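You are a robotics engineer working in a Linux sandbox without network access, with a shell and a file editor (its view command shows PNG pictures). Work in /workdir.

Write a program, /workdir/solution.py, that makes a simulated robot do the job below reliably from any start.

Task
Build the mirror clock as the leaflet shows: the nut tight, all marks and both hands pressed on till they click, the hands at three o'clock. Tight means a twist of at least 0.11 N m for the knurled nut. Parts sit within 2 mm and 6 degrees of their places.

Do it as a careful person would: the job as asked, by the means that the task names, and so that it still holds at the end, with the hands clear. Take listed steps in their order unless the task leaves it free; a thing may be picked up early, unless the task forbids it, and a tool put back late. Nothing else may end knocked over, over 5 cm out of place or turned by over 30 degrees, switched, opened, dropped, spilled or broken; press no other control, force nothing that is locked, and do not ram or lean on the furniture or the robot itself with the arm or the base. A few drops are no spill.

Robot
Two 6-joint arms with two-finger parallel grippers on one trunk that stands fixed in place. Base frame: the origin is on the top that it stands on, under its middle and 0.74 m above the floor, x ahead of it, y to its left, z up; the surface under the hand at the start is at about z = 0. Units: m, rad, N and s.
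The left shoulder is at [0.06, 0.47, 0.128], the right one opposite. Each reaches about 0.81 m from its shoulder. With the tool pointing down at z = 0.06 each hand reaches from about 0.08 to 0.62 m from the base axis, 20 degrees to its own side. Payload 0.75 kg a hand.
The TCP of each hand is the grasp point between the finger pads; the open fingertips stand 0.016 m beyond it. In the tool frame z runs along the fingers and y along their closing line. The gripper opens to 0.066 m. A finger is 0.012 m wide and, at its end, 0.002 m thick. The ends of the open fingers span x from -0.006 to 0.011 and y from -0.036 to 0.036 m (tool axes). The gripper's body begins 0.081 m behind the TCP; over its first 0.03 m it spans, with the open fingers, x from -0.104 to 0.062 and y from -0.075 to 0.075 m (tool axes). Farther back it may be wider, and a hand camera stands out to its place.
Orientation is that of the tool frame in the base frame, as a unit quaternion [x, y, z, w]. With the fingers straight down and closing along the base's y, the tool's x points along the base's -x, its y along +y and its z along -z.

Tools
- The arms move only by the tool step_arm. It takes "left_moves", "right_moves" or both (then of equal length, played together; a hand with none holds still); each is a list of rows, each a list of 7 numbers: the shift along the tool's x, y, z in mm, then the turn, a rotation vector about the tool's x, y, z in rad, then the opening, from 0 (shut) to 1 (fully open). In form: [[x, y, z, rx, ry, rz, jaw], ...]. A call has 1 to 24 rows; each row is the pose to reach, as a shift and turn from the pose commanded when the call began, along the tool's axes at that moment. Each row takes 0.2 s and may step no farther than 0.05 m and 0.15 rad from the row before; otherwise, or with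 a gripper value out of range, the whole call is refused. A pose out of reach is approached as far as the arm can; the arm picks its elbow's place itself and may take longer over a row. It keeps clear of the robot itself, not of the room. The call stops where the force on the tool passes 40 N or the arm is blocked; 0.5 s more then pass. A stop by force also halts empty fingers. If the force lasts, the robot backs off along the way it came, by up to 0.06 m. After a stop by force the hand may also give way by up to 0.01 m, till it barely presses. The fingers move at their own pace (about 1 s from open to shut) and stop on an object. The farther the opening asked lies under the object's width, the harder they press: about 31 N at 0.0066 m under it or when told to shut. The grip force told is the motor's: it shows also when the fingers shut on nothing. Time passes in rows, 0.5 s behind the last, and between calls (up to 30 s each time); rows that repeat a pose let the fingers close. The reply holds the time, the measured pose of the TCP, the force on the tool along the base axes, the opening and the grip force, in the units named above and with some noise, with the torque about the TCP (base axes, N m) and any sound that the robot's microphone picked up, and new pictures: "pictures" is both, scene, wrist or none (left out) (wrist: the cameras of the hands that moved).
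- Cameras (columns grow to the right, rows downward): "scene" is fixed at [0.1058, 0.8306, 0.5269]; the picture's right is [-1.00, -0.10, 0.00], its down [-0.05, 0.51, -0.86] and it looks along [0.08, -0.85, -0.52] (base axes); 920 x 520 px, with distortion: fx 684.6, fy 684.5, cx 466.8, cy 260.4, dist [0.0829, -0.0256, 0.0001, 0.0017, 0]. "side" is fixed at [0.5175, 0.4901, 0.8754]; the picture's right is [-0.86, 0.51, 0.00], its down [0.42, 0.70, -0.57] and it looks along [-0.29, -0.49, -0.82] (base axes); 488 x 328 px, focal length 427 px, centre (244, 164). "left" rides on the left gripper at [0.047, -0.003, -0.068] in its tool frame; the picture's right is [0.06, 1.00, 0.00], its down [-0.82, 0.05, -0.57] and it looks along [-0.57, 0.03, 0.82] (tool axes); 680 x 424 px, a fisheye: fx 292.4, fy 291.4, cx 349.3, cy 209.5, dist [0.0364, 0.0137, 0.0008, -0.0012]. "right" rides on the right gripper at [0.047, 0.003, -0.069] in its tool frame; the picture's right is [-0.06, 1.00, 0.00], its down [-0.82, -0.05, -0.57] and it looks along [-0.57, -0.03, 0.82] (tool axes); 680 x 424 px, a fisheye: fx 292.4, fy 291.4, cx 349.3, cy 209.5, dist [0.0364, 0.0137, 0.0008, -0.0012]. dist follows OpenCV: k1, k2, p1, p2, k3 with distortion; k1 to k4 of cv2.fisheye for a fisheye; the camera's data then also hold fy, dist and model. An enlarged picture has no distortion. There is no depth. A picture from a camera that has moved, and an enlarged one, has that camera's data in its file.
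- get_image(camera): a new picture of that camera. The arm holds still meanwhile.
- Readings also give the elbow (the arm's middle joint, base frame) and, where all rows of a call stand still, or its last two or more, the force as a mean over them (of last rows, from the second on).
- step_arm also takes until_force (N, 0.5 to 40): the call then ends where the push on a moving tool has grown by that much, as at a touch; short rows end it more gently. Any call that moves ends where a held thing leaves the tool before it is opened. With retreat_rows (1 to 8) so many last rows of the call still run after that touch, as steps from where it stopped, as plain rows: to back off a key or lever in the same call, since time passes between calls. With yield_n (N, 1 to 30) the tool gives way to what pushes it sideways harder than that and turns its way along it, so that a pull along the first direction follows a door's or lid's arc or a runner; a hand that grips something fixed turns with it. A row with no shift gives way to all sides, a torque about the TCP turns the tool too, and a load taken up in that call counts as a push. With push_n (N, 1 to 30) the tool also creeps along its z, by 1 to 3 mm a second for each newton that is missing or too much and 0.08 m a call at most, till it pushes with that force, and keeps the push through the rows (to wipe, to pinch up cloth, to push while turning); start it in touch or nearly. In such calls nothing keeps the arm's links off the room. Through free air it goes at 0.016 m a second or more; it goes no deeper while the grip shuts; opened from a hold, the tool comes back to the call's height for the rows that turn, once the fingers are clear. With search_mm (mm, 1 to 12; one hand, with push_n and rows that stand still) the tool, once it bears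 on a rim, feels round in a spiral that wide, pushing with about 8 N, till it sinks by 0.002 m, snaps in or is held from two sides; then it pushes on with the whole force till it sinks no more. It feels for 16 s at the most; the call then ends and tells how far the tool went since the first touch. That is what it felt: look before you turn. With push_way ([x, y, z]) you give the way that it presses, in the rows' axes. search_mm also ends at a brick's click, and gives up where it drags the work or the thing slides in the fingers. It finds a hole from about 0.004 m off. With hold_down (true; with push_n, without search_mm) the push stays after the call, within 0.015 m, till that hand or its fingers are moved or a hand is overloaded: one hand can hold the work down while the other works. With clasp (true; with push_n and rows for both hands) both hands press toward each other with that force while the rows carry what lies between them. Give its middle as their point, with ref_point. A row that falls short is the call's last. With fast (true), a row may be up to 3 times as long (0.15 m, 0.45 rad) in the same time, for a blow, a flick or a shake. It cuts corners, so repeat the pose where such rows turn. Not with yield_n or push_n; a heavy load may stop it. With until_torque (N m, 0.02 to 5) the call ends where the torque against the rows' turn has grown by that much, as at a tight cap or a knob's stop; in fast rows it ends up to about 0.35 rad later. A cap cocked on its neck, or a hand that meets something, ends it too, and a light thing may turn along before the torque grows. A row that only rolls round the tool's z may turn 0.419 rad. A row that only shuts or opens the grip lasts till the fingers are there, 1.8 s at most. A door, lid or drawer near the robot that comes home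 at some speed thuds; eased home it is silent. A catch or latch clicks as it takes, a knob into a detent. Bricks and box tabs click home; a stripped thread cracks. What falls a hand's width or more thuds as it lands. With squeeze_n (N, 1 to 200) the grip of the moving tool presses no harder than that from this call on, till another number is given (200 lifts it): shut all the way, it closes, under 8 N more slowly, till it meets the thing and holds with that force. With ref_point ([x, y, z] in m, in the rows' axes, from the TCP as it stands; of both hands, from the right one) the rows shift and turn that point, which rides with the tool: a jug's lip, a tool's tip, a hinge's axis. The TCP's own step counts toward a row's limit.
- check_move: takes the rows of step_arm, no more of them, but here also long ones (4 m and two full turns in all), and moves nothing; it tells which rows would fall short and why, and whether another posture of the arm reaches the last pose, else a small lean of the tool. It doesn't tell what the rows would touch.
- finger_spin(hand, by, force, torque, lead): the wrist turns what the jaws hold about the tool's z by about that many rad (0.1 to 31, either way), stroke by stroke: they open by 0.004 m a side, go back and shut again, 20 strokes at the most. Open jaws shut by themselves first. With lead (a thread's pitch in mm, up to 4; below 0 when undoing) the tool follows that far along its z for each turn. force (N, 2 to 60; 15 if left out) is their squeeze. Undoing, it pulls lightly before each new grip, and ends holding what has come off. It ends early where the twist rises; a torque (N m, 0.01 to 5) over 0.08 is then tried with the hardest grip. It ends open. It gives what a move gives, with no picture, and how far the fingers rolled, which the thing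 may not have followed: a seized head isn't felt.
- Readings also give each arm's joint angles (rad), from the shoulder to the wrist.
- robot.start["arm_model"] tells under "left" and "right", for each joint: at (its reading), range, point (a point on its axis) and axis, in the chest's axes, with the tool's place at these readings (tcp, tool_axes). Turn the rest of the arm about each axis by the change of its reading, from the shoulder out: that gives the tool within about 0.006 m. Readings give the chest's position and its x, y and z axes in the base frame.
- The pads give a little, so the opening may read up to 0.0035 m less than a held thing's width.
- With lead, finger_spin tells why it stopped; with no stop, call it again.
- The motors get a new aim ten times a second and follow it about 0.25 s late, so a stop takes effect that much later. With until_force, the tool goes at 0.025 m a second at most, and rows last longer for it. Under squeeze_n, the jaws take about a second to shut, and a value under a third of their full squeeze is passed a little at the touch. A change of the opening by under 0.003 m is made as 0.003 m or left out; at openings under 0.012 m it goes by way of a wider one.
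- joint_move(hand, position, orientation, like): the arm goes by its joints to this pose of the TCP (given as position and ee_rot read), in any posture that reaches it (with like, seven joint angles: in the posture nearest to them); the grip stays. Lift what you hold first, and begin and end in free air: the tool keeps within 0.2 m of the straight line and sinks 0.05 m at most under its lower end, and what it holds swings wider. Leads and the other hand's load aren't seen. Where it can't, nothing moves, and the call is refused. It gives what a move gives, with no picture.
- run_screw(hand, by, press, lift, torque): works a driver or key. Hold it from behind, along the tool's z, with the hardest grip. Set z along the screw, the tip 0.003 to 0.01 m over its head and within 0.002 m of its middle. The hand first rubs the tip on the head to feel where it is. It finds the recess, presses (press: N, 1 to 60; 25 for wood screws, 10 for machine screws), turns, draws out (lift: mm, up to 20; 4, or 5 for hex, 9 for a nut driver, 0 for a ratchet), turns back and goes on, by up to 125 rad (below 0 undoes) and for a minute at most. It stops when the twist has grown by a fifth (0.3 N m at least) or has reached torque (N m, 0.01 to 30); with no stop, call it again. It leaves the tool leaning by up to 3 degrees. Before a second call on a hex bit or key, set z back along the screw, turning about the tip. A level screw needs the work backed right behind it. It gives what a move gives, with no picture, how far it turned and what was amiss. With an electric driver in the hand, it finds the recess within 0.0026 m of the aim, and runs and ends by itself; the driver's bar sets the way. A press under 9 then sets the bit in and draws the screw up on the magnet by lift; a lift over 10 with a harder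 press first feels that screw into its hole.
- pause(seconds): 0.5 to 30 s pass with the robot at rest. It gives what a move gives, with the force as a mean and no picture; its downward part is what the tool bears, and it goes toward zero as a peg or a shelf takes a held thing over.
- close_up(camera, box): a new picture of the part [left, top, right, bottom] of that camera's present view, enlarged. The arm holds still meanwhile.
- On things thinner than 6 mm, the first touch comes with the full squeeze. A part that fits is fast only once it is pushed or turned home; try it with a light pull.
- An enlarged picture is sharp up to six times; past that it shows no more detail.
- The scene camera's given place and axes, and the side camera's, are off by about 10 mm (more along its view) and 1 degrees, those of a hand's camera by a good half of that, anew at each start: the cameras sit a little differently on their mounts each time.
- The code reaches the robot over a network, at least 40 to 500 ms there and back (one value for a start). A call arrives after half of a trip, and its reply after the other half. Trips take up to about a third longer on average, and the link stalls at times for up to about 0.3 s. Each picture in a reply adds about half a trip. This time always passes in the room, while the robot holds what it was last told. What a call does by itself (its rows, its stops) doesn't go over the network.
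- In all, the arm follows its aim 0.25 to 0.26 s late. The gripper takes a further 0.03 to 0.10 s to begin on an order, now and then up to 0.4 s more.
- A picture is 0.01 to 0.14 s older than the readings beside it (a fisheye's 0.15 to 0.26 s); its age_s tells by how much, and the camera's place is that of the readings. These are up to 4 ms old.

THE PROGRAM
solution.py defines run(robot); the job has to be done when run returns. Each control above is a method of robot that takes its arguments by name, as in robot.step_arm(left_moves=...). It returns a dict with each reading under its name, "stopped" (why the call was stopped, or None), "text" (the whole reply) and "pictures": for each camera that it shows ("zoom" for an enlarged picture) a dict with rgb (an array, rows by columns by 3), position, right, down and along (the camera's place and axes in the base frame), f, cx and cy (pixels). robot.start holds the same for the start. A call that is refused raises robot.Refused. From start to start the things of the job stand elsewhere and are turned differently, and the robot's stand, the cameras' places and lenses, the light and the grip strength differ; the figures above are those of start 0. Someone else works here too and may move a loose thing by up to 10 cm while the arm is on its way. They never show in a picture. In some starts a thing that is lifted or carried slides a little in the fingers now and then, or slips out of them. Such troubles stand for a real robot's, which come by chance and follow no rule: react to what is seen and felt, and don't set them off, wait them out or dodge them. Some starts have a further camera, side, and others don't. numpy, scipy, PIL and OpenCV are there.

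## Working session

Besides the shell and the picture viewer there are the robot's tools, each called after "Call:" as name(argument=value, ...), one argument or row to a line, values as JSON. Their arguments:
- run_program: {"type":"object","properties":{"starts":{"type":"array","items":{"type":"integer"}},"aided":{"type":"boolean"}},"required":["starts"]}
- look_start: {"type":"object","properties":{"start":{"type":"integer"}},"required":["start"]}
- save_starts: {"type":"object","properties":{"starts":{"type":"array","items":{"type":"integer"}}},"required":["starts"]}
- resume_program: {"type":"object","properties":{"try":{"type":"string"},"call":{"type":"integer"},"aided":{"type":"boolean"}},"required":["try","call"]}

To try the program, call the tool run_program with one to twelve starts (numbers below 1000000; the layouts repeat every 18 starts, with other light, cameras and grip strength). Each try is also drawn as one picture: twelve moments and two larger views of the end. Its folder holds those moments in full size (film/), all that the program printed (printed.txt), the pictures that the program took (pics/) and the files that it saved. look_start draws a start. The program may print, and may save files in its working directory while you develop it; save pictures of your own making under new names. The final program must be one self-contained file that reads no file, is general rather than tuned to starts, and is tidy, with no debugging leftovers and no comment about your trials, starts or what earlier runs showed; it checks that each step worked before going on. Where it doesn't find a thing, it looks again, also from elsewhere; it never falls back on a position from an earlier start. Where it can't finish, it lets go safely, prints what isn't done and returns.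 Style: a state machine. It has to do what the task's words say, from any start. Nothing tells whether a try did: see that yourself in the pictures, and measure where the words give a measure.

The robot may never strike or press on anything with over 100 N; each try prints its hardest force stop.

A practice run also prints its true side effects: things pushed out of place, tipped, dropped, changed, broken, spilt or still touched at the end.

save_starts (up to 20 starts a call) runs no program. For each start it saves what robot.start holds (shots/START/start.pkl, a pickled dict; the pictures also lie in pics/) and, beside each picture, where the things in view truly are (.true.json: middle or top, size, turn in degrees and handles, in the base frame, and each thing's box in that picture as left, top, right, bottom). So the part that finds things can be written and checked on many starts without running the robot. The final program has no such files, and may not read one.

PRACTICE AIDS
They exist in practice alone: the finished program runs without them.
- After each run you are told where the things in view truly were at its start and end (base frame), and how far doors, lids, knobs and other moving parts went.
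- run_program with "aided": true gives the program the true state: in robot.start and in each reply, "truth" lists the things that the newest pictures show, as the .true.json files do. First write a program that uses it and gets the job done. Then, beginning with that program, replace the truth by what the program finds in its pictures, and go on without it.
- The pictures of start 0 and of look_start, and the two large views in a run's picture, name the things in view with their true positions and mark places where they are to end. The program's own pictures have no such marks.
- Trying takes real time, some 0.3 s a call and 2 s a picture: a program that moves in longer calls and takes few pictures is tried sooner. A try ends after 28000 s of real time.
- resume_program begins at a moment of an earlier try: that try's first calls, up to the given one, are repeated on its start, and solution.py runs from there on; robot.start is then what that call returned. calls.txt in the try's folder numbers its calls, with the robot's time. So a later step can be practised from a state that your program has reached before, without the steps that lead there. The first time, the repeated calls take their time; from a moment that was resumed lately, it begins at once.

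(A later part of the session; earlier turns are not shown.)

Call:
run_program(
  starts=[60,61,62,63,64,65,66,67,68,69,70,71],
)

```text
start 60: the program ran to its end; ended at 960 s after 798 calls; force stops 0; side effects: none; picture: runs/024_start60/film.png
truly, at the start (base frame, m): centre rosette middle [0.368, 0.317, 0.005], turned -2.0 degrees; yellow round mark middle [0.272, -0.292, 0.016], turned -73.0 degrees; green round mark middle [0.29, -0.343, 0.016], turned 90.0 degrees; red diamond mark middle [0.335, -0.262, 0.016], turned -25.0 degrees; green round mark middle [0.193, -0.239, 0.016], turned 61.0 degrees; yellow round mark middle [0.203, -0.372, 0.016], turned 21.0 degrees; red diamond mark middle [0.199, -0.314, 0.016], turned 66.0 degrees; yellow round mark middle [0.272, 0.112, 0.016], turned 29.0 degrees; green round mark middle [0.27, 0.17, 0.016], turned 46.0 degrees; red diamond mark middle [0.27, 0.23, 0.016], turned 63.0 degrees; green round mark middle [0.186, 0.342, 0.008], turned 118.0 degrees; yellow round mark middle [0.041, 0.123, 0.008], turned 36.0 degrees; red diamond mark middle [0.204, 0.149, 0.016], turned 91.0 degrees; knurled nut middle [0.335, -0.33, 0.013], turned -90.0 degrees; hour hand middle [0.378, 0.136, 0.013], turned 6.0 degrees; minute hand middle [0.41, -0.257, 0.015], turned 126.0 degrees
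truly, at the end (base frame, m): centre rosette middle [0.304, -0.062, 0.041], turned -54.0 degrees; yellow round mark middle [0.389, -0.11, 0.039], turned -27.0 degrees; green round mark middle [0.353, -0.146, 0.039], turned 93.0 degrees; red diamond mark middle [0.401, -0.062, 0.039], turned 0.0 degrees; green round mark middle [0.256, -0.147, 0.039], turned 62.0 degrees; yellow round mark middle [0.221, -0.111, 0.039], turned 39.0 degrees; red diamond mark middle [0.305, -0.159, 0.039], turned 91.0 degrees; yellow round mark middle [0.388, -0.013, 0.039], turned 35.0 degrees; green round mark middle [0.352, 0.022, 0.039], turned -39.0 degrees; red diamond mark middle [0.207, -0.063, 0.039], turned 90.0 degrees; green round mark middle [0.255, 0.021, 0.039], turned 120.0 degrees; yellow round mark middle [0.22, -0.014, 0.039], turned 39.0 degrees; red diamond mark middle [0.304, 0.035, 0.039], turned 90.0 degrees; knurled nut middle [0.304, -0.062, 0.05], turned -75.0 degrees; hour hand middle [0.305, -0.086, 0.062], turned -89.0 degrees; minute hand middle [0.34, -0.062, 0.073], turned -89.0 degrees
The clock is built.

start 61: the program ran to its end; ended at 1131 s after 964 calls; force stops 0; side effects: none; picture: runs/024_start61/film.png
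truly, at the start (base frame, m): centre rosette middle [0.324, 0.349, 0.01], turned 21.0 degrees; yellow round mark middle [0.234, -0.254, 0.016], turned 22.0 degrees; green round mark middle [0.224, -0.302, 0.016], turned -56.0 degrees; red diamond mark middle [0.288, -0.185, 0.016], turned -97.0 degrees; green round mark middle [0.155, -0.213, 0.016], turned 20.0 degrees; yellow round mark middle [0.128, -0.359, 0.012], turned -100.0 degrees; red diamond mark middle [0.12, -0.261, 0.014], turned 96.0 degrees; yellow round mark middle [0.222, 0.162, 0.016], turned 29.0 degrees; green round mark middle [0.204, 0.213, 0.016], turned 71.0 degrees; red diamond mark middle [0.191, 0.317, 0.016], turned -87.0 degrees; green round mark middle [0.156, 0.243, 0.016], turned 133.0 degrees; yellow round mark middle [0.015, 0.129, 0.008], turned 120.0 degrees; red diamond mark middle [0.133, 0.16, 0.016], turned -170.0 degrees; knurled nut middle [0.313, -0.312, 0.013], turned -155.0 degrees; hour hand middle [0.3, 0.18, 0.013], turned -41.0 degrees; minute hand middle [0.388, -0.212, 0.015], turned -135.0 degrees
truly, at the end (base frame, m): centre rosette middle [0.252, -0.018, 0.041], turned -128.0 degrees; yellow round mark middle [0.167, -0.064, 0.039], turned 34.0 degrees; green round mark middle [0.202, -0.1, 0.039], turned -33.0 degrees; red diamond mark middle [0.35, -0.02, 0.039], turned -91.0 degrees; green round mark middle [0.299, -0.103, 0.039], turned -12.0 degrees; yellow round mark middle [0.335, -0.068, 0.039], turned 64.0 degrees; red diamond mark middle [0.25, -0.115, 0.039], turned -2.0 degrees; yellow round mark middle [0.17, 0.033, 0.039], turned 10.0 degrees; green round mark middle [0.206, 0.068, 0.039], turned 71.0 degrees; red diamond mark middle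 [0.156, -0.015, 0.039], turned -91.0 degrees; green round mark middle [0.303, 0.065, 0.039], turned 138.0 degrees; yellow round mark middle [0.338, 0.029, 0.039], turned 130.0 degrees; red diamond mark middle [0.255, 0.079, 0.039], turned 178.0 degrees; knurled nut middle [0.253, -0.018, 0.05], turned -133.0 degrees; hour hand middle [0.252, -0.041, 0.062], turned -91.0 degrees; minute hand middle [0.288, -0.018, 0.073], turned -91.0 degrees
yellow mark at 7, pick: the fingers did not close on the part
The clock is built.

start 62: the program ran to its end; ended at 1057 s after 832 calls; force stops 0; side effects: none; picture: runs/024_start62/film.png
truly, at the start (base frame, m): centre rosette middle [0.431, 0.294, 0.013], turned -27.0 degrees; yellow round mark middle [0.272, -0.192, 0.016], turned -73.0 degrees; green round mark middle [0.231, -0.281, 0.016], turned 12.0 degrees; red diamond mark middle [0.343, -0.122, 0.016], turned -179.0 degrees; green round mark middle [0.19, -0.106, 0.016], turned -157.0 degrees; yellow round mark middle [0.165, -0.303, 0.012], turned 156.0 degrees; red diamond mark middle [0.163, -0.151, 0.012], turned 29.0 degrees; yellow round mark middle [0.272, 0.187, 0.016], turned 98.0 degrees; green round mark middle [0.267, 0.291, 0.016], turned -32.0 degrees; red diamond mark middle [0.276, 0.359, 0.016], turned -77.0 degrees; green round mark middle [0.156, 0.375, 0.011], turned -87.0 degrees; yellow round mark middle [0.2, 0.293, 0.016], turned -13.0 degrees; red diamond mark middle [0.065, 0.154, 0.008], turned 163.0 degrees; knurled nut middle [0.313, -0.256, 0.013], turned 106.0 degrees; hour hand middle [0.335, 0.225, 0.013], turned -1.0 degrees; minute hand middle [0.389, -0.141, 0.015], turned -1.0 degrees
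truly, at the end (base frame, m): centre rosette middle [0.299, 0.044, 0.041], turned -89.0 degrees; yellow round mark middle [0.384, -0.004, 0.039], turned -49.0 degrees; green round mark middle [0.349, -0.04, 0.039], turned 18.0 degrees; red diamond mark middle [0.202, 0.042, 0.039], turned -179.0 degrees; green round mark middle [0.252, -0.041, 0.039], turned -165.0 degrees; yellow round mark middle [0.216, -0.007, 0.039], turned 167.0 degrees; red diamond mark middle [0.301, -0.054, 0.039], turned -89.0 degrees; yellow round mark middle [0.214, 0.09, 0.039], turned 97.0 degrees; green round mark middle [0.346, 0.128, 0.039], turned -37.0 degrees; red diamond mark middle [0.396, 0.045, 0.039], turned -179.0 degrees; green round mark middle [0.249, 0.127, 0.039], turned 85.0 degrees; yellow round mark middle [0.382, 0.093, 0.039], turned -16.0 degrees; red diamond mark middle [0.297, 0.14, 0.039], turned -89.0 degrees; knurled nut middle [0.299, 0.043, 0.05], turned 123.0 degrees; hour hand middle [0.3, 0.02, 0.062], turned -89.0 degrees; minute hand middle [0.335, 0.043, 0.073], turned -90.0 degrees
The clock is built.

start 63: the program ran to its end; ended at 1186 s after 780 calls; force stops 0; side effects: none; picture: runs/024_start63/film.png
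truly, at the start (base frame, m): centre rosette middle [0.429, 0.35, 0.013], turned 175.0 degrees; yellow round mark middle [0.271, -0.178, 0.016], turned 83.0 degrees; green round mark middle [0.295, -0.293, 0.016], turned 138.0 degrees; red diamond mark middle [0.344, -0.136, 0.016], turned -83.0 degrees; green round mark middle [0.182, -0.107, 0.016], turned 85.0 degrees; yellow round mark middle [0.187, -0.266, 0.016], turned -119.0 degrees; red diamond mark middle [0.205, -0.177, 0.016], turned -14.0 degrees; yellow round mark middle [0.28, 0.217, 0.016], turned 83.0 degrees; green round mark middle [0.27, 0.27, 0.016], turned 46.0 degrees; red diamond mark middle [0.28, 0.37, 0.016], turned -132.0 degrees; green round mark middle [0.195, 0.421, 0.008], turned 166.0 degrees; yellow round mark middle [0.149, 0.277, 0.008], turned -122.0 degrees; red diamond mark middle [0.12, 0.152, 0.008], turned 176.0 degrees; knurled nut middle [0.325, -0.195, 0.013], turned 17.0 degrees; hour hand middle [0.344, 0.229, 0.013], turned 157.0 degrees; minute hand middle [0.396, -0.185, 0.015], turned -170.0 degrees
truly, at the end (base frame, m): centre rosette middle [0.309, 0.041, 0.041], turned 162.0 degrees; yellow round mark middle [0.393, -0.008, 0.039], turned 74.0 degrees; green round mark middle [0.358, -0.044, 0.039], turned 109.0 degrees; red diamond mark middle [0.212, 0.039, 0.039], turned -90.0 degrees; green round mark middle [0.261, -0.044, 0.039], turned 80.0 degrees; yellow round mark middle [0.225, -0.009, 0.039], turned -110.0 degrees; red diamond mark middle [0.31, -0.057, 0.039], turned 1.0 degrees; yellow round mark middle [0.225, 0.088, 0.039], turned 74.0 degrees; green round mark middle [0.357, 0.124, 0.039], turned 37.0 degrees; red diamond mark middle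 [0.406, 0.041, 0.039], turned 90.0 degrees; green round mark middle [0.26, 0.124, 0.039], turned 145.0 degrees; yellow round mark middle [0.393, 0.089, 0.039], turned -111.0 degrees; red diamond mark middle [0.309, 0.137, 0.039], turned -180.0 degrees; knurled nut middle [0.309, 0.04, 0.05], turned 36.0 degrees; hour hand middle [0.31, 0.016, 0.062], turned -88.0 degrees; minute hand middle [0.345, 0.04, 0.073], turned -89.0 degrees
The clock is built.

start 64: the program ran to its end; ended at 1033 s after 726 calls; force stops 0; side effects: none; picture: runs/024_start64/film.png
truly, at the start (base frame, m): centre rosette middle [0.311, 0.328, 0.013], turned 13.0 degrees; yellow round mark middle [0.222, -0.242, 0.016], turned -73.0 degrees; green round mark middle [0.218, -0.342, 0.016], turned 86.0 degrees; red diamond mark middle [0.28, -0.212, 0.016], turned -90.0 degrees; green round mark middle [0.156, -0.185, 0.016], turned 61.0 degrees; yellow round mark middle [0.126, -0.317, 0.016], turned -103.0 degrees; red diamond mark middle [0.165, -0.24, 0.016], turned 12.0 degrees; yellow round mark middle [0.222, 0.162, 0.016], turned 29.0 degrees; green round mark middle [0.22, 0.22, 0.016], turned 46.0 degrees; red diamond mark middle [0.189, 0.289, 0.016], turned 65.0 degrees; green round mark middle [0.136, 0.291, 0.016], turned -76.0 degrees; yellow round mark middle [0.021, 0.196, 0.008], turned 86.0 degrees; red diamond mark middle [0.064, 0.115, 0.008], turned -113.0 degrees; knurled nut middle [0.285, -0.28, 0.013], turned -90.0 degrees; hour hand middle [0.261, 0.162, 0.013], turned 87.0 degrees; minute hand middle [0.382, -0.241, 0.015], turned -168.0 degrees
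truly, at the end (base frame, m): centre rosette middle [0.254, -0.012, 0.041], turned -19.0 degrees; yellow round mark middle [0.337, -0.063, 0.039], turned -73.0 degrees; green round mark middle [0.301, -0.098, 0.039], turned 97.0 degrees; red diamond mark middle [0.351, -0.015, 0.039], turned -91.0 degrees; green round mark middle [0.204, -0.096, 0.039], turned 61.0 degrees; yellow round mark middle [0.169, -0.06, 0.039], turned -97.0 degrees; red diamond mark middle [0.252, -0.11, 0.039], turned -1.0 degrees; yellow round mark middle [0.171, 0.037, 0.039], turned -14.0 degrees; green round mark middle [0.304, 0.07, 0.039], turned 48.0 degrees; red diamond mark middle [0.157, -0.011, 0.039], turned 89.0 degrees; green round mark middle [0.207, 0.072, 0.039], turned -75.0 degrees; yellow round mark middle [0.339, 0.034, 0.039], turned 120.0 degrees; red diamond mark middle [0.256, 0.084, 0.039], turned -91.0 degrees; knurled nut middle [0.254, -0.013, 0.05], turned -93.0 degrees; hour hand middle [0.254, -0.037, 0.062], turned -91.0 degrees; minute hand middle [0.289, -0.005, 0.073], turned -78.0 degrees
minute hand, carry: the part does not come to rest over its seat
Not done: the minute hand is fixed 13 degrees off

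start 65: the program ran to its end; ended at 1232 s after 1157 calls; force stops 0; side effects: none; picture: runs/024_start65/film.png
truly, at the start (base frame, m): centre rosette middle [0.427, 0.195, 0.013], turned -176.0 degrees; yellow round mark middle [0.272, -0.342, 0.016], turned -73.0 degrees; green round mark middle [0.232, -0.467, 0.011], turned 177.0 degrees; red diamond mark middle [0.348, -0.274, 0.016], turned -6.0 degrees; green round mark middle [0.213, -0.27, 0.016], turned 97.0 degrees; yellow round mark middle [0.177, -0.466, 0.011], turned -173.0 degrees; red diamond mark middle [0.215, -0.34, 0.016], turned 12.0 degrees; yellow round mark middle [0.272, 0.062, 0.016], turned 29.0 degrees; green round mark middle [0.27, 0.12, 0.016], turned 46.0 degrees; red diamond mark middle [0.27, 0.18, 0.016], turned 63.0 degrees; green round mark middle [0.218, 0.205, 0.016], turned 152.0 degrees; yellow round mark middle [0.115, 0.109, 0.008], turned 101.0 degrees; red diamond mark middle [0.164, 0.095, 0.012], turned -160.0 degrees; knurled nut middle [0.333, -0.454, 0.011], turned -72.0 degrees; hour hand middle [0.325, 0.081, 0.013], turned 117.0 degrees; minute hand middle [0.396, -0.335, 0.015], turned -170.0 degrees
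truly, at the end (base frame, m): centre rosette middle [0.427, 0.195, 0.013], turned -176.0 degrees; yellow round mark middle [0.389, -0.16, 0.039], turned -32.0 degrees; green round mark middle [0.232, -0.467, 0.011], turned 177.0 degrees; red diamond mark middle [0.404, -0.112, 0.039], turned -1.0 degrees; green round mark middle [0.213, -0.27, 0.016], turned 97.0 degrees; yellow round mark middle [0.177, -0.466, 0.011], turned -173.0 degrees; red diamond mark middle [0.304, -0.207, 0.039], turned -1.0 degrees; yellow round mark middle [0.392, -0.064, 0.039], turned 17.0 degrees; green round mark middle [0.27, 0.12, 0.016], turned 46.0 degrees; red diamond mark middle [0.21, -0.107, 0.039], turned 90.0 degrees; green round mark middle [0.218, 0.205, 0.016], turned 152.0 degrees; yellow round mark middle [0.224, -0.059, 0.039], turned 106.0 degrees; red diamond mark middle [0.309, -0.013, 0.039], turned -92.0 degrees; knurled nut middle [0.333, -0.454, 0.011], turned -72.0 degrees; hour hand middle [0.325, 0.081, 0.013], turned 117.0 degrees; minute hand middle [0.396, -0.335, 0.015], turned -170.0 degrees
yellow mark at 1, pick: the part is out of reach
yellow mark at 5, pick: the part is out of reach
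yellow mark at 5, pick: the part is out of reach
yellow mark at 5, pick: the part is out of reach
yellow mark at 5, pick: the part is out of reach
yellow mark at 5, pick: the part is out of reach
yellow mark at 5, pick: the part is out of reach
yellow mark at 5, pick: the part is out of reach
yellow mark at 5, pick: the part is out of reach
yellow mark at 5, pick: the part is out of reach
yellow mark at 5, pick: the part is out of reach
yellow mark at 5, pick: the part is out of reach
yellow mark at 5, pick: the part is out of reach
Not done: yellow mark at 5, green mark at 2, green mark at 4, green mark at 8, green mark at 10, rosette, nut, hour hand, minute hand

start 66: the program ran to its end; ended at 1219 s after 954 calls; force stops 0; side effects: none; picture: runs/024_start66/film.png
truly, at the start (base frame, m): centre rosette middle [0.289, 0.242, 0.013], turned -156.0 degrees; yellow round mark middle [0.197, -0.231, 0.016], turned -20.0 degrees; green round mark middle [0.204, -0.302, 0.016], turned 37.0 degrees; red diamond mark middle [0.22, -0.182, 0.016], turned -39.0 degrees; green round mark middle [0.135, -0.162, 0.016], turned -161.0 degrees; yellow round mark middle [0.127, -0.332, 0.016], turned -167.0 degrees; red diamond mark middle [0.078, -0.273, 0.016], turned -139.0 degrees; yellow round mark middle [0.172, 0.162, 0.016], turned 29.0 degrees; green round mark middle [0.17, 0.22, 0.016], turned 46.0 degrees; red diamond mark middle [0.17, 0.28, 0.016], turned 63.0 degrees; green round mark middle [0.15, 0.329, 0.016], turned 48.0 degrees; yellow round mark middle [0.091, 0.235, 0.016], turned -153.0 degrees; red diamond mark middle [0.104, 0.169, 0.016], turned -18.0 degrees; knurled nut middle [0.245, -0.347, 0.013], turned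 -174.0 degrees; hour hand middle [0.292, 0.159, 0.013], turned 175.0 degrees; minute hand middle [0.294, -0.207, 0.015], turned 41.0 degrees
truly, at the end (base frame, m): centre rosette middle [0.204, -0.024, 0.041], turned 160.0 degrees; yellow round mark middle [0.286, -0.076, 0.039], turned -19.0 degrees; green round mark middle [0.249, -0.11, 0.039], turned -9.0 degrees; red diamond mark middle [0.301, -0.028, 0.039], turned -92.0 degrees; green round mark middle [0.152, -0.105, 0.039], turned 145.0 degrees; yellow round mark middle [0.118, -0.068, 0.039], turned -157.0 degrees; red diamond mark middle [0.2, -0.121, 0.039], turned 178.0 degrees; yellow round mark middle [0.123, 0.029, 0.039], turned 24.0 degrees; green round mark middle [0.257, 0.058, 0.039], turned 20.0 degrees; red diamond mark middle [0.107, -0.019, 0.039], turned 87.0 degrees; green round mark middle [0.16, 0.062, 0.039], turned 37.0 degrees; yellow round mark middle [0.291, 0.021, 0.039], turned -150.0 degrees; red diamond mark middle [0.209, 0.073, 0.039], turned -3.0 degrees; knurled nut middle [0.204, -0.024, 0.05], turned -151.0 degrees; hour hand middle [0.203, -0.048, 0.062], turned -93.0 degrees; minute hand middle [0.24, -0.026, 0.073], turned -93.0 degrees
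The clock is built.

start 67: the program ran to its end; ended at 1324 s after 801 calls; force stops 0; side effects: none; picture: runs/024_start67/film.png
truly, at the start (base frame, m): centre rosette middle [0.421, 0.207, 0.013], turned 165.0 degrees; yellow round mark middle [0.271, -0.256, 0.016], turned -11.0 degrees; green round mark middle [0.283, -0.323, 0.016], turned -78.0 degrees; red diamond mark middle [0.341, -0.215, 0.016], turned 94.0 degrees; green round mark middle [0.218, -0.23, 0.016], turned -22.0 degrees; yellow round mark middle [0.232, -0.317, 0.016], turned -38.0 degrees; red diamond mark middle [0.167, -0.277, 0.013], turned 5.0 degrees; yellow round mark middle [0.272, 0.112, 0.016], turned 29.0 degrees; green round mark middle [0.252, 0.182, 0.016], turned -79.0 degrees; red diamond mark middle [0.275, 0.262, 0.016], turned 175.0 degrees; green round mark middle [0.211, 0.216, 0.016], turned -8.0 degrees; yellow round mark middle [0.086, 0.149, 0.008], turned -173.0 degrees; red diamond mark middle [0.158, 0.054, 0.008], turned -105.0 degrees; knurled nut middle [0.348, -0.293, 0.013], turned 54.0 degrees; hour hand middle [0.41, 0.12, 0.013], turned -42.0 degrees; minute hand middle [0.396, -0.285, 0.015], turned -170.0 degrees
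truly, at the end (base frame, m): centre rosette middle [0.299, -0.07, 0.041], turned 162.0 degrees; yellow round mark middle [0.384, -0.119, 0.039], turned -36.0 degrees; green round mark middle [0.348, -0.154, 0.039], turned -94.0 degrees; red diamond mark middle [0.397, -0.07, 0.039], turned 90.0 degrees; green round mark middle [0.251, -0.154, 0.039], turned -18.0 degrees; yellow round mark middle [0.216, -0.119, 0.039], turned -23.0 degrees; red diamond mark middle [0.3, -0.167, 0.039], turned -90.0 degrees; yellow round mark middle [0.384, -0.022, 0.039], turned 50.0 degrees; green round mark middle [0.348, 0.014, 0.039], turned -70.0 degrees; red diamond mark middle [0.203, -0.07, 0.039], turned -180.0 degrees; green round mark middle [0.251, 0.014, 0.039], turned -4.0 degrees; yellow round mark middle [0.216, -0.022, 0.039], turned -164.0 degrees; red diamond mark middle [0.3, 0.027, 0.039], turned -90.0 degrees; knurled nut middle [0.3, -0.07, 0.05], turned 56.0 degrees; hour hand middle [0.3, -0.094, 0.062], turned -89.0 degrees; minute hand middle [0.336, -0.07, 0.073], turned -90.0 degrees
minute hand, insert: the part does not go in
The clock is built.

start 68: the program ran to its end; ended at 1112 s after 796 calls; force stops 0; side effects: none; picture: runs/024_start68/film.png
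truly, at the start (base frame, m): centre rosette middle [0.437, 0.287, 0.013], turned -27.0 degrees; yellow round mark middle [0.272, -0.192, 0.016], turned -73.0 degrees; green round mark middle [0.269, -0.279, 0.016], turned 116.0 degrees; red diamond mark middle [0.32, -0.132, 0.016], turned -39.0 degrees; green round mark middle [0.224, -0.118, 0.016], turned -105.0 degrees; yellow round mark middle [0.162, -0.266, 0.011], turned 90.0 degrees; red diamond mark middle [0.215, -0.19, 0.016], turned 12.0 degrees; yellow round mark middle [0.254, 0.227, 0.016], turned 161.0 degrees; green round mark middle [0.27, 0.27, 0.016], turned 46.0 degrees; red diamond mark middle [0.274, 0.379, 0.016], turned -125.0 degrees; green round mark middle [0.203, 0.444, 0.008], turned 9.0 degrees; yellow round mark middle [0.136, 0.219, 0.008], turned 27.0 degrees; red diamond mark middle [0.203, 0.199, 0.016], turned -100.0 degrees; knurled nut middle [0.355, -0.271, 0.013], turned 104.0 degrees; hour hand middle [0.358, 0.241, 0.013], turned 70.0 degrees; minute hand middle [0.422, -0.137, 0.015], turned 48.0 degrees
truly, at the end (base frame, m): centre rosette middle [0.299, 0.048, 0.041], turned -88.0 degrees; yellow round mark middle [0.385, 0.003, 0.039], turned -76.0 degrees; green round mark middle [0.351, -0.034, 0.039], turned 62.0 degrees; red diamond mark middle [0.202, 0.045, 0.039], turned 1.0 degrees; green round mark middle [0.254, -0.037, 0.039], turned -104.0 degrees; yellow round mark middle [0.217, -0.003, 0.039], turned -26.0 degrees; red diamond mark middle [0.303, -0.049, 0.039], turned 2.0 degrees; yellow round mark middle [0.214, 0.094, 0.039], turned 166.0 degrees; green round mark middle [0.345, 0.134, 0.039], turned 156.0 degrees; red diamond mark middle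 [0.396, 0.052, 0.039], turned -178.0 degrees; green round mark middle [0.248, 0.131, 0.039], turned -22.0 degrees; yellow round mark middle [0.382, 0.1, 0.039], turned 49.0 degrees; red diamond mark middle [0.296, 0.145, 0.039], turned -88.0 degrees; knurled nut middle [0.299, 0.048, 0.05], turned 131.0 degrees; hour hand middle [0.3, 0.025, 0.062], turned -88.0 degrees; minute hand middle [0.335, 0.05, 0.073], turned -87.0 degrees
The clock is built.

start 69: the program ran to its end; ended at 1130 s after 830 calls; force stops 0; side effects: none; picture: runs/024_start69/film.png
truly, at the start (base frame, m): centre rosette middle [0.405, 0.161, 0.013], turned -23.0 degrees; yellow round mark middle [0.21, -0.271, 0.016], turned -169.0 degrees; green round mark middle [0.217, -0.317, 0.016], turned -165.0 degrees; red diamond mark middle [0.27, -0.182, 0.016], turned -39.0 degrees; green round mark middle [0.134, -0.19, 0.016], turned -116.0 degrees; yellow round mark middle [0.168, -0.3, 0.016], turned -5.0 degrees; red diamond mark middle [0.165, -0.24, 0.016], turned 12.0 degrees; yellow round mark middle [0.222, 0.162, 0.016], turned 29.0 degrees; green round mark middle [0.198, 0.208, 0.016], turned 4.0 degrees; red diamond mark middle [0.22, 0.28, 0.016], turned 63.0 degrees; green round mark middle [0.17, 0.317, 0.016], turned -91.0 degrees; yellow round mark middle [0.009, 0.163, 0.008], turned -157.0 degrees; red diamond mark middle [0.165, 0.16, 0.016], turned 114.0 degrees; knurled nut middle [0.275, -0.264, 0.013], turned -49.0 degrees; hour hand middle [0.308, 0.19, 0.013], turned 70.0 degrees; minute hand middle [0.346, -0.235, 0.015], turned -170.0 degrees
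truly, at the end (base frame, m): centre rosette middle [0.255, -0.015, 0.041], turned 90.0 degrees; yellow round mark middle [0.171, -0.064, 0.039], turned -152.0 degrees; green round mark middle [0.207, -0.1, 0.039], turned -154.0 degrees; red diamond mark middle [0.352, -0.016, 0.039], turned -90.0 degrees; green round mark middle [0.304, -0.1, 0.039], turned -88.0 degrees; yellow round mark middle [0.339, -0.064, 0.039], turned -9.0 degrees; red diamond mark middle [0.255, -0.113, 0.039], turned 0.0 degrees; yellow round mark middle [0.171, 0.033, 0.039], turned 30.0 degrees; green round mark middle [0.207, 0.068, 0.039], turned -26.0 degrees; red diamond mark middle [0.158, -0.016, 0.039], turned 90.0 degrees; green round mark middle [0.304, 0.068, 0.039], turned -144.0 degrees; yellow round mark middle [0.339, 0.033, 0.039], turned -124.0 degrees; red diamond mark middle [0.255, 0.081, 0.039], turned -180.0 degrees; knurled nut middle [0.255, -0.016, 0.05], turned 38.0 degrees; hour hand middle [0.255, -0.04, 0.062], turned -90.0 degrees; minute hand middle [0.291, -0.017, 0.073], turned -91.0 degrees
red mark at 12, pick: the fingers did not close on the part
The clock is built.

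start 70: the program ran to its end; ended at 1129 s after 920 calls; force stops 0; side effects: none; picture: runs/024_start70/film.png
truly, at the start (base frame, m): centre rosette middle [0.399, 0.217, 0.013], turned 97.0 degrees; yellow round mark middle [0.22, -0.204, 0.016], turned 18.0 degrees; green round mark middle [0.192, -0.306, 0.016], turned -130.0 degrees; red diamond mark middle [0.286, -0.177, 0.016], turned 71.0 degrees; green round mark middle [0.163, -0.164, 0.016], turned 7.0 degrees; yellow round mark middle [0.145, -0.291, 0.016], turned 123.0 degrees; red diamond mark middle [0.132, -0.215, 0.016], turned 40.0 degrees; yellow round mark middle [0.222, 0.162, 0.016], turned 29.0 degrees; green round mark middle [0.22, 0.22, 0.016], turned 46.0 degrees; red diamond mark middle [0.185, 0.351, 0.01], turned 3.0 degrees; green round mark middle [0.054, 0.232, 0.008], turned 148.0 degrees; yellow round mark middle [0.162, 0.222, 0.016], turned 97.0 degrees; red diamond mark middle [0.041, 0.124, 0.008], turned 72.0 degrees; knurled nut middle [0.263, -0.257, 0.013], turned 14.0 degrees; hour hand middle [0.328, 0.198, 0.013], turned 99.0 degrees; minute hand middle [0.346, -0.235, 0.015], turned -170.0 degrees
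truly, at the end (base frame, m): centre rosette middle [0.252, -0.019, 0.041], turned 19.0 degrees; yellow round mark middle [0.337, -0.066, 0.039], turned 18.0 degrees; green round mark middle [0.302, -0.102, 0.039], turned -130.0 degrees; red diamond mark middle [0.349, -0.018, 0.039], turned 91.0 degrees; green round mark middle [0.205, -0.104, 0.039], turned 3.0 degrees; yellow round mark middle [0.169, -0.069, 0.039], turned 84.0 degrees; red diamond mark middle [0.253, -0.116, 0.039], turned 1.0 degrees; yellow round mark middle [0.168, 0.028, 0.039], turned 29.0 degrees; green round mark middle [0.203, 0.064, 0.039], turned 54.0 degrees; red diamond mark middle [0.251, 0.078, 0.039], turned -90.0 degrees; green round mark middle [0.3, 0.066, 0.039], turned 172.0 degrees; yellow round mark middle [0.335, 0.031, 0.039], turned 105.0 degrees; red diamond mark middle [0.155, -0.02, 0.039], turned 91.0 degrees; knurled nut middle [0.252, -0.019, 0.05], turned 33.0 degrees; hour hand middle [0.252, -0.043, 0.062], turned -90.0 degrees; minute hand middle [0.288, -0.017, 0.073], turned -87.0 degrees
red mark at 9, pick: the fingers did not close on the part
The clock is built.

start 71: the program ran to its end; ended at 1146 s after 749 calls; force stops 0; side effects: none; picture: runs/024_start71/film.png
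truly, at the start (base frame, m): centre rosette middle [0.336, 0.301, 0.013], turned -123.0 degrees; yellow round mark middle [0.219, -0.256, 0.016], turned -154.0 degrees; green round mark middle [0.224, -0.347, 0.016], turned 157.0 degrees; red diamond mark middle [0.281, -0.218, 0.016], turned -92.0 degrees; green round mark middle [0.149, -0.159, 0.016], turned 59.0 degrees; yellow round mark middle [0.137, -0.319, 0.016], turned -121.0 degrees; red diamond mark middle [0.145, -0.241, 0.016], turned -177.0 degrees; yellow round mark middle [0.222, 0.162, 0.016], turned 29.0 degrees; green round mark middle [0.22, 0.22, 0.016], turned 46.0 degrees; red diamond mark middle [0.21, 0.29, 0.016], turned 87.0 degrees; green round mark middle [0.165, 0.325, 0.016], turned 94.0 degrees; yellow round mark middle [0.153, 0.212, 0.016], turned 154.0 degrees; red diamond mark middle [0.165, 0.16, 0.016], turned 114.0 degrees; knurled nut middle [0.292, -0.343, 0.013], turned -7.0 degrees; hour hand middle [0.351, 0.195, 0.013], turned 22.0 degrees; minute hand middle [0.346, -0.246, 0.015], turned 138.0 degrees
truly, at the end (base frame, m): centre rosette middle [0.253, -0.015, 0.041], turned -162.0 degrees; yellow round mark middle [0.337, -0.063, 0.039], turned -126.0 degrees; green round mark middle [0.302, -0.099, 0.039], turned -137.0 degrees; red diamond mark middle [0.35, -0.015, 0.039], turned -90.0 degrees; green round mark middle [0.205, -0.099, 0.039], turned 61.0 degrees; yellow round mark middle [0.169, -0.064, 0.039], turned -120.0 degrees; red diamond mark middle [0.254, -0.112, 0.039], turned -180.0 degrees; yellow round mark middle [0.169, 0.033, 0.039], turned 32.0 degrees; green round mark middle [0.301, 0.069, 0.039], turned 49.0 degrees; red diamond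 mark middle [0.156, -0.015, 0.039], turned 90.0 degrees; green round mark middle [0.204, 0.069, 0.039], turned 85.0 degrees; yellow round mark middle [0.337, 0.034, 0.039], turned 98.0 degrees; red diamond mark middle [0.253, 0.082, 0.039], turned 180.0 degrees; knurled nut middle [0.253, -0.015, 0.05], turned 78.0 degrees; hour hand middle [0.253, -0.039, 0.062], turned -89.0 degrees; minute hand middle [0.289, -0.015, 0.073], turned -90.0 degrees
The clock is built.
```

```bash
cd /workdir && ls runs/024_start64 && tail -75 runs/024_start64/calls.txt | cut -c1-220 && ls runs/024_start64/pics | tail -30
```

```text
calls.txt
film
film.png
pics
printed.txt
solution.py
652 938.8 s step_arm
653 939.9 s step_arm
654 941.3 s step_arm
655 942.6 s step_arm
656 943.8 s pause
657 944.1 s get_image
658 944.5 s close_up
659 946.5 s step_arm
660 947.8 s step_arm
661 949.1 s step_arm
662 950.5 s step_arm
663 951.8 s step_arm
664 952.9 s step_arm
665 954.1 s step_arm
666 955.8 s step_arm
667 957.1 s pause
668 957.3 s get_image
669 957.8 s close_up
670 963.2 s step_arm
671 966.5 s step_arm
672 967.8 s pause
673 968.0 s get_image
674 968.4 s close_up
675 971.8 s step_arm
676 973.0 s pause
677 973.2 s get_image
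678 973.6 s close_up
679 975.3 s step_arm
680 976.5 s step_arm
681 977.6 s step_arm
682 978.7 s step_arm
683 979.9 s step_arm
684 981.0 s step_arm
685 982.3 s step_arm
686 986.0 s step_arm
687 987.2 s pause
688 987.5 s get_image
689 988.0 s close_up
690 989.7 s step_arm
691 990.9 s pause
692 991.2 s get_image
693 991.6 s close_up
694 993.6 s step_arm
695 994.8 s pause
696 995.0 s get_image
697 995.5 s close_up
698 997.3 s step_arm
699 998.5 s pause
700 998.7 s get_image
701 999.2 s close_up
702 1000.8 s step_arm
703 1002.1 s step_arm
704 1003.4 s pause
705 1003.6 s get_image
706 1004.1 s close_up
707 1005.4 s step_arm
708 1006.6 s step_arm
709 1007.7 s step_arm
710 1008.8 s step_arm
711 1010.0 s step_arm
712 1011.3 s step_arm
713 1012.5 s pause
714 1012.8 s get_image
715 1013.2 s close_up
716 1015.2 s step_arm
717 1016.5 s step_arm
718 1017.9 s step_arm
719 1019.2 s step_arm
720 1020.3 s step_arm
721 1021.7 s step_arm
722 1025.8 s step_arm
723 1027.1 s pause
724 1027.3 s get_image
725 1027.8 s close_up
726 1033.2 s step_arm
734_zoom.json
734_zoom.png
744_right.json
744_right.png
745_zoom.json
745_zoom.png
748_right.json
748_right.png
749_zoom.json
749_zoom.png
752_right.json
752_right.png
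753_zoom.json
753_zoom.png
756_right.json
756_right.png
757_zoom.json
757_zoom.png
761_right.json
761_right.png
762_zoom.json
762_zoom.png
770_right.json
770_right.png
771_zoom.json
771_zoom.png
781_right.json
781_right.png
782_zoom.json
782_zoom.png
```

```bash
cd /workdir && cat src/g_plan.py src/c_chain.py
```

```text
# ---------------------------------------------------------------- planning

VIEW = pose(p=[-0.012, 0, 0.05])  # from a grasp to where the hand looks at it
TALL = 1.0
LEANS = np.array([pose(rot_y(a)) for a in np.linspace(-0.6, 0.6, 13)])
YAWS = np.array([pose(rot_z(a)) for a in np.arange(24) * np.pi / 12])
CRUISE, OVER_FOOT = 0.09, 0.14  # the least height of a longer move, and of any move near the arm's foot
SPARE = 0.013  # by how much the fingers open beyond a part


def hand_points(opening):
    """Points on the gripper in the hand frame; all but the fingers' are set low to leave them more room."""
    fingers = [lattice([-0.0065 - 0.3 * z, 0.0055 + 0.2 * z],
                       np.outer([-1, 1], [opening / 2, min(opening / 2 + 0.002 + 0.5 * z, 0.075)]).ravel(), [z])
               for z in (0, 0.005, 0.01, 0.018, 0.028, 0.04, 0.055)]
    rail = lattice([-0.03, 0, 0.03], np.linspace(-0.078, 0.078, 7), [0.075])
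    bracket = lattice(np.linspace(0.03, 0.11, 4), [-0.03, 0, 0.03], [0.088, 0.14])
    camera = lattice([-0.065, -0.045, -0.025], [-0.025, 0, 0.025], [0.062])
    return np.concatenate([*fingers, rail, bracket, camera, ring(0.035, 0, 8) + WRIST])


class Relief:
    """A height map of what stands on the table, made of convex shapes: each is some points and its top."""

    STEP, CORNER, SHAPE = 0.002, np.array([-0.3, -0.8]), (800, 550)
    TIGHT, WIDE = 0.002, 0.012

    def __init__(self, shapes):
        heights = np.zeros(self.SHAPE, np.float32)
        for points, top in sorted(shapes, key=lambda shape: shape[1]):
            cv2.fillConvexPoly(heights, cv2.convexHull(self.cells(points)), float(top))
        self.maps = {margin: cv2.dilate(heights, cv2.getStructuringElement(cv2.MORPH_ELLIPSE, (size, size)))
                     for margin in (self.TIGHT, self.WIDE) for size in [2 * round(margin / self.STEP) + 1]}

    def cells(self, points):
        cells = np.round((points[..., :2] - self.CORNER) / self.STEP)
        return np.clip(cells, 0, np.array(self.SHAPE[::-1]) - 1).astype(np.int32)

    def rise(self, points, margin):
        """How far each set of points has to rise to clear all low things, and whether a tall one is in its way."""
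        cells = self.cells(points)
        heights = self.maps[margin][cells[..., 1], cells[..., 0]]
        return (np.where(heights < TALL, heights, 0) - points[..., 2]).max(-1), (heights >= TALL).any(-1)

    def crowding(self, arm, hands, points):
        """The cost of how near to other things the hand, with these points, and the forearm come in each pose."""
        wrist = (hands[:, :3, :3] @ WRIST + hands[:, :3, 3])[:, None]
        back = (arm.chain.shoulder - wrist) * [1, 1, 0]
        along = wrist + np.linspace(0, 1, 10)[:, None] * (back - 0.12 * unit(back))
        aside = 0.035 * np.cross(UP, unit(back))
        points = np.concatenate([points @ np.swapaxes(hands[:, :3, :3], 1, 2) + hands[:, None, :3, 3],
                                 along + aside, along - aside], 1)
        (tight, blocked), (wide, close) = self.rise(points, self.TIGHT), self.rise(points, self.WIDE)
        return np.where(blocked, np.inf, (tight > 0) * (40 + 2000 * tight) + 3 * (wide > 0) + 5 * close)

    def cost(self, arm, hands, points, steepest=np.pi):
        """How awkward and how crowded each hand pose is; infinite where it cannot be had or leans more than `steepest`."""
        wrist = hands[..., :3, :3] @ WRIST + hands[..., :3, 3] - arm.chain.shoulder
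        reach = np.linalg.norm(wrist + 0.03 * UP, axis=-1)
        tilt = np.arccos(np.clip(hands[..., 2, 2], -1, 1))
        heading = wrap(np.arctan2(hands[..., 1, 0], hands[..., 0, 0]) - np.arctan2(wrist[..., 1], wrist[..., 0]))
        costs = (tilt / 0.3) ** 2 + (heading / 1.5) ** 2 + (np.maximum(reach - 0.55, 0) / 0.025) ** 2
        possible = (reach < REACH) & (np.abs(heading) < 2.85) & (tilt < steepest)
        costs[possible] += self.crowding(arm, hands[possible], points) + cramping(arm, hands[possible], points)
        return np.where(possible, costs, np.inf)


def cramping(arm, hands, points):
    """The cost of how near the hand, with these points, comes to the room that the robot keeps round the arm's foot."""
    points = points @ np.swapaxes(hands[:, :3, :3], 1, 2) + hands[:, None, :3, 3]
    room = np.interp(points[..., 2], [0, 0.115, 0.145], [0.1, 0.088, 0.05])
    depth = (room - np.linalg.norm(points[..., :2] - arm.chain.shoulder[:2], axis=-1)).max(-1, initial=-1)
    return np.where(depth < 0.028, (np.maximum(depth + 0.02, 0) / 0.006) ** 2, np.inf)


def cheapest(arm, hands, costs, opening, approach=()):
    """The index of the cheapest hand pose that the arm can take, by way of the approach's poses from it; or None."""
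    for k in np.argsort(costs)[:min(60, np.isfinite(costs).sum())]:
        if arm.can_take([*(hands[k] @ T for T in approach), hands[k]], opening):
            return k
    return None


def plan_view(arm, relief, point, dislike):
    """A pose from which the hand looks at the point; dislike(rays) is the cost of the directions toward the camera."""
    hands = (pose(p=point) @ YAWS[:, None] @ LEANS[::2] @ VIEW).reshape(-1, 4, 4)
    hands, extra = np.r_[hands, hands @ pose(p=[-0.012, 0, 0.05])], np.repeat([0, 8], len(hands))
    rays = unit((hands @ arm.mount)[:, :3, 3] - point)
    k = cheapest(arm, hands, relief.cost(arm, hands, hand_points(FULL_OPENING)) + dislike(rays) + extra, FULL_OPENING)
    if k is None:
        raise Trouble('no pose to look from')
    return hands[k]


def grasps(arm, kind, part, floor):
    """Hand poses that take the part, the width between the fingers in each, and the cost of how poorly each holds it."""
    depth = 0.004 if kind.is_mark else 0.003
    ways = [(turn[:3, 1], [0, 0, kind.tips + depth], kind.width, 0) for turn in kind.turns]
    if kind.is_hand:
        ways.append((-ways[0][0], *ways[0][1:]))
    if kind.is_mark:
        ways += [(sense * UP, kind.middle, kind.height, 0) for sense in (-1, 1)]
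    if kind.is_mark or kind is NUT:  # close by the arm's foot, there may be only one way to get at it
        outward, aside = rot_z(arm.chain.bearing(part[:3, 3])).T[:2] @ part[:3, :3]
        ways += [(aside, kind.middle + shift * outward, np.ptp(kind.corners @ aside), 15 + 5000 * shift) for shift in (0.003, 0.006)]
    tips = lattice([-0.005, 0.005], [-(kind.width + SPARE) / 2, (kind.width + SPARE) / 2], [0])
    hands, widths, costs = [], [], []
    for axis, point, width, cost in ways:
        across = part[:3, :3] @ axis
        if abs(across[2]) < 0.45:
            up = unit(UP - across[2] * across)
            leaning = pose(np.c_[np.cross(across, up), across, up], apply(part, point)) @ LEANS @ pose(p=-depth * UP)
            lift = np.maximum(floor + 0.0025 - (leaning[:, 2, :3] @ tips.T).min(1) - leaning[:, 2, 3], 0) / leaning[:, 2, 2]
            leaning[:, :3, 3] += lift[:, None] * leaning[:, :3, 2]
            hands.append(leaning)
            widths += [width] * len(lift)
            costs.append(cost + (lift / 0.0015) ** 2 + (across[2] / 0.12) ** 2)
    if not hands:
        raise Trouble(f'the {kind.name} lies so that it cannot be taken')
    return np.concatenate(hands), np.array(widths), np.concatenate(costs)


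def seating(arm, relief, kind, seat, helds):
    """For each way of holding the part and each of its turns: the hand pose that seats it, and its cost."""
    hands = seat @ kind.turns @ inv(helds)[:, None]
    return hands, relief.cost(arm, lifted(hands, 0.003), hand_points(kind.width + SPARE), 0.42)


def landing(kind, helds):
    """For each way of holding the part and each lean of the hand: the cost of how it lands when it is let go."""
    tilt = np.arccos(np.clip((LEANS @ helds[:, None])[..., 2, 2], -1, 1))
    lying = np.where((np.abs(tilt - np.pi / 2) < 0.42) & kind.is_mark, 30 + ((tilt - np.pi / 2) / 0.2) ** 2, np.inf)
    return np.where(tilt < 0.65, (tilt / 0.22) ** 2, lying)


def plan_grasp(arm, relief, kind, part, seat, shunned):
    """The hand pose that takes the part so that it can be seated, or else set down well; the width it takes, and its cost."""
    foot = foot_of(kind, part)
    on_edge = 0.1 < tilt_of(part) < 1.2 and foot < MAT_Z / 2
    hands, widths, costs = grasps(arm, kind, part, foot + on_edge * (MAT_Z - 0.001))
    helds = inv(hands) @ part
    direct = seating(arm, relief, kind, seat, helds)[1].min(1)
    indirect = 12 + (landing(kind, helds) + (np.arccos(LEANS[:, 2, 2]) / 0.3) ** 2).min(1)
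    costs += (relief.cost(arm, hands, hand_points(kind.width + SPARE)) + np.minimum(direct, indirect)
              + relief.crowding(arm, hands @ VIEW, hand_points(FULL_OPENING)))
    if kind is ROSETTE:
        costs += (helds[:, 0, 2] / 0.1) ** 2
    for hand in shunned:
        costs += 15 * (np.einsum('kij,ij->k', hands[:, :3, :3], hand[:3, :3]) > 1 + 2 * np.cos(0.35))
    k = cheapest(arm, hands, costs, kind.width + SPARE, [VIEW])
    return (None, None, np.inf) if k is None else (hands[k], widths[k], costs[k])


def plan_seating(arm, relief, kind, seat, held, inertia):
    """The hand pose in which the held part sits at its seat, or None; inertia is the cost of turning the hand for it."""
    hands, costs = (x[0] for x in seating(arm, relief, kind, seat, held[None]))
    k = cheapest(arm, hands, costs + inertia * np.linalg.norm(hands[:, :3, :3] - arm.hand[:3, :3], axis=(1, 2)), arm.width)
    return None if k is None else hands[k]


def plan_spot(arm, relief, kind, held, dial, next_arm):
    """A hand pose in which the held part rests on the dial's free face, where the next arm can take it."""
    parts = LEANS @ held
    leans = LEANS.copy()
    leans[:, :2, 3] = -(parts[:, :3, :3] @ kind.middle + parts[:, :3, 3])[:, :2]
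    leans[:, 2, 3] = [-foot_of(kind, part) for part in parts]
    spots = np.array([pose(p=p) for p in apply(dial, np.r_[ring(0.046, 0, 12), ring(0.058, 0, 12)])])
    hands = spots[:, None, None] @ YAWS[:, None] @ leans
    far = np.array([max(next_arm.chain.span(spot[:3, 3]) - 0.45, 0) / 0.04 for spot in spots])
    points = np.r_[hand_points(arm.width + SPARE), apply(held, kind.cloud)]
    costs = relief.cost(arm, lifted(hands, 0.002), points) + landing(kind, held[None])[0] + far[:, None, None] ** 2
    hands = hands.reshape(-1, 4, 4)
    k = cheapest(arm, hands, costs.ravel() + 0.1 * np.linalg.norm(hands[:, :3, :3] - arm.hand[:3, :3], axis=(1, 2)), arm.width)
    if k is None:
        raise Trouble(f'no place to set the {kind.name} down')
    return hands[k]


def plan_path(arm, relief, goal, points):
    """Poses by which the hand, with these points, gets to the goal: over low things, and round tall ones."""
    chain, start = arm.chain, arm.hand
    if near(start, goal, 0.008, 0.15):
        return []
    free = [*(chain.shoulder + rot_z(-0.75 * arm.sign) @ [0.3, 0, 0])[:2], 0.1]
    turned_to = [pose(rot_z(chain.bearing(free) - chain.bearing(T[:3, 3])) @ T[:3, :3], free) for T in (start, goal)]
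    best = None
    for stops in ([], turned_to[1:], turned_to[:1], turned_to):
        poses = [start]
        for a, b in zip([start, *stops], [*stops, goal]):
            count = 1 + int(max(norm(a[:3, 3] - b[:3, 3]) / 0.025, abs(chain.heading(a) - chain.heading(b)) / 0.13))
            poses += [chain.between(a, b, (k + 1) / count) for k in range(count)]
        crowding = relief.crowding(arm, lifted(np.array(poses), 0.5), points)
        faults = np.minimum(crowding / 50, 2).sum() + 0.5 * len(stops)
        if best is None or faults < best[0]:
            best = faults, poses
        if faults < 0.5:
            break
    poses = best[1]
    for spread in (True, False):
        needs = np.array([max(T[2, 3] + max(relief.rise(apply(T, points), relief.WIDE)[0] + 0.01, 0),
                              OVER_FOOT * (chain.span(T[:3, 3]) < NEAR_FOOT)) for T in poses])
        if spread:
            needs = np.max([needs, np.r_[needs[1:], 0], np.r_[0, needs[:-1]]], 0).clip(CRUISE * (not near(start, goal, 0.08, np.pi)))
        heights = np.minimum(np.maximum.accumulate(needs), np.maximum.accumulate(needs[::-1])[::-1])
        poses = [chain.within_reach(lifted(T, z - T[2, 3])) for T, z in zip(poses, heights)]
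    return [T for T in poses if arm.posture(T) is not None]


# ---------------------------------------------------------------- arm kinematics
# Hand frame: origin midway between the fingertips, z up along the fingers, y along their closing line,
# x away from the camera. Fingers that point straight down have no tilt in it.

JOINTS = [0, 1, 3, 4, 5, 6]
HAND = pose(DOWN, [0.003, 0, 0.016])
WRIST = np.array([0.003, 0, 0.216])
REACH = 0.597  # from the shoulder to the wrist, with the elbow still a little bent


class Chain:
    """The six turning joints of one arm, from the robot's own model."""

    def __init__(self, start, side):
        model = start['arm_model'][side]
        chest = pose(np.array(start['chest axes']).T, start['chest position'])
        self.at = np.array(model['at'])[JOINTS]
        self.range = np.array(model['range'])[JOINTS]
        self.range[2, 0] = 0.3
        self.points = apply(chest, np.array(model['point'])[JOINTS])
        self.axes = unit(np.array(model['axis'])[JOINTS] @ chest[:3, :3].T)
        u, _, vt = np.linalg.svd(np.array(model['tool_axes']).T)
        self.hand = chest @ pose(u @ vt, model['tcp']) @ HAND
        self.shoulder = self.points[1]
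        self.screws = np.zeros((6, 4, 4))
        self.screws[:, :3, :3] = np.cross(np.eye(3), self.axes[:, None])
        self.screws[:, :3, 3] = np.cross(self.points, self.axes)

    def links(self, q):
        """How each link has moved from the model's posture; q may hold many postures."""
        angle = (np.asarray(q) - self.at)[..., None, None]
        moves = np.eye(4) + np.sin(angle) * self.screws + (1 - np.cos(angle)) * (self.screws @ self.screws)
        for k in range(1, 6):
            moves[..., k, :, :] = moves[..., k - 1, :, :] @ moves[..., k, :, :]
        return moves

    def forward(self, q):
        return self.links(q)[..., 5, :, :] @ self.hand

    def jacobian(self, q):
        moves = self.links(q)
        hand = moves[5] @ self.hand
        axes = np.einsum('kij,kj->ki', moves[:, :3, :3], self.axes)
        points = np.einsum('kij,kj->ki', moves[:, :3, :3], self.points) + moves[:, :3, 3]
        return hand, np.r_[np.cross(axes, hand[:3, 3] - points).T, axes.T]

    def bearing(self, point):
        return float(np.arctan2(point[1] - self.shoulder[1], point[0] - self.shoulder[0]))

    def span(self, point):
        return norm((np.asarray(point) - self.shoulder)[:2])

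    def heading(self, hand):
        """The hand's yaw as counted from the direction in which the arm points."""
        return wrap(yaw_of(hand) - self.bearing(hand[:3, 3]))

    def within_reach(self, hand):
        """The pose, drawn in toward the shoulder as far as the arm needs."""
        wrist = apply(hand, WRIST) - self.shoulder
        excess = norm(wrist[:2]) - np.sqrt(max(REACH ** 2 - wrist[2] ** 2, 0))
        return pose(p=-max(excess, 0) * unit(wrist * [1, 1, 0])) @ hand

    def solve(self, goal, q=None):
        """Joint angles that put the hand at the goal, or None."""
        if q is None:
            q = self.at.copy()
            q[0] += self.axes[0, 2] * wrap(self.bearing(goal[:3, 3]) - self.bearing(self.hand[:3, 3]))
            q[5] += self.axes[5, 2] * (self.heading(goal) - self.heading(self.hand))
        q = np.array(q, float)
        for _ in range(60):
            hand, J = self.jacobian(q)
            miss = np.r_[goal[:3, 3] - hand[:3, 3], rotvec(goal[:3, :3] @ hand[:3, :3].T)]
            if np.abs(miss).max() < 1e-6:
                return q
            step = np.linalg.solve(J.T @ J + 1e-6 * np.eye(6), J.T @ miss)
            q += step * min(1.0, 0.4 / np.abs(step).max())
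        return None

    def between(self, a, b, share):
        """The pose that far along an arc round the shoulder from pose a to pose b."""
        def parts(T):
            p = T[:3, 3]
            lean = rot_z(-yaw_of(T)) @ rotvec(turn_between(UP, T[:3, 2]))
            return np.r_[self.bearing(p), self.span(p), p[2], self.heading(T), lean]
        first, last = parts(a), parts(b)
        last[0] = first[0] + wrap(last[0] - first[0])
        bearing, span, z, heading, *lean = first + share * (last - first)
        return pose(rot_z(bearing + heading) @ rot(lean),
                    [self.shoulder[0] + span * np.cos(bearing), self.shoulder[1] + span * np.sin(bearing), z])
```

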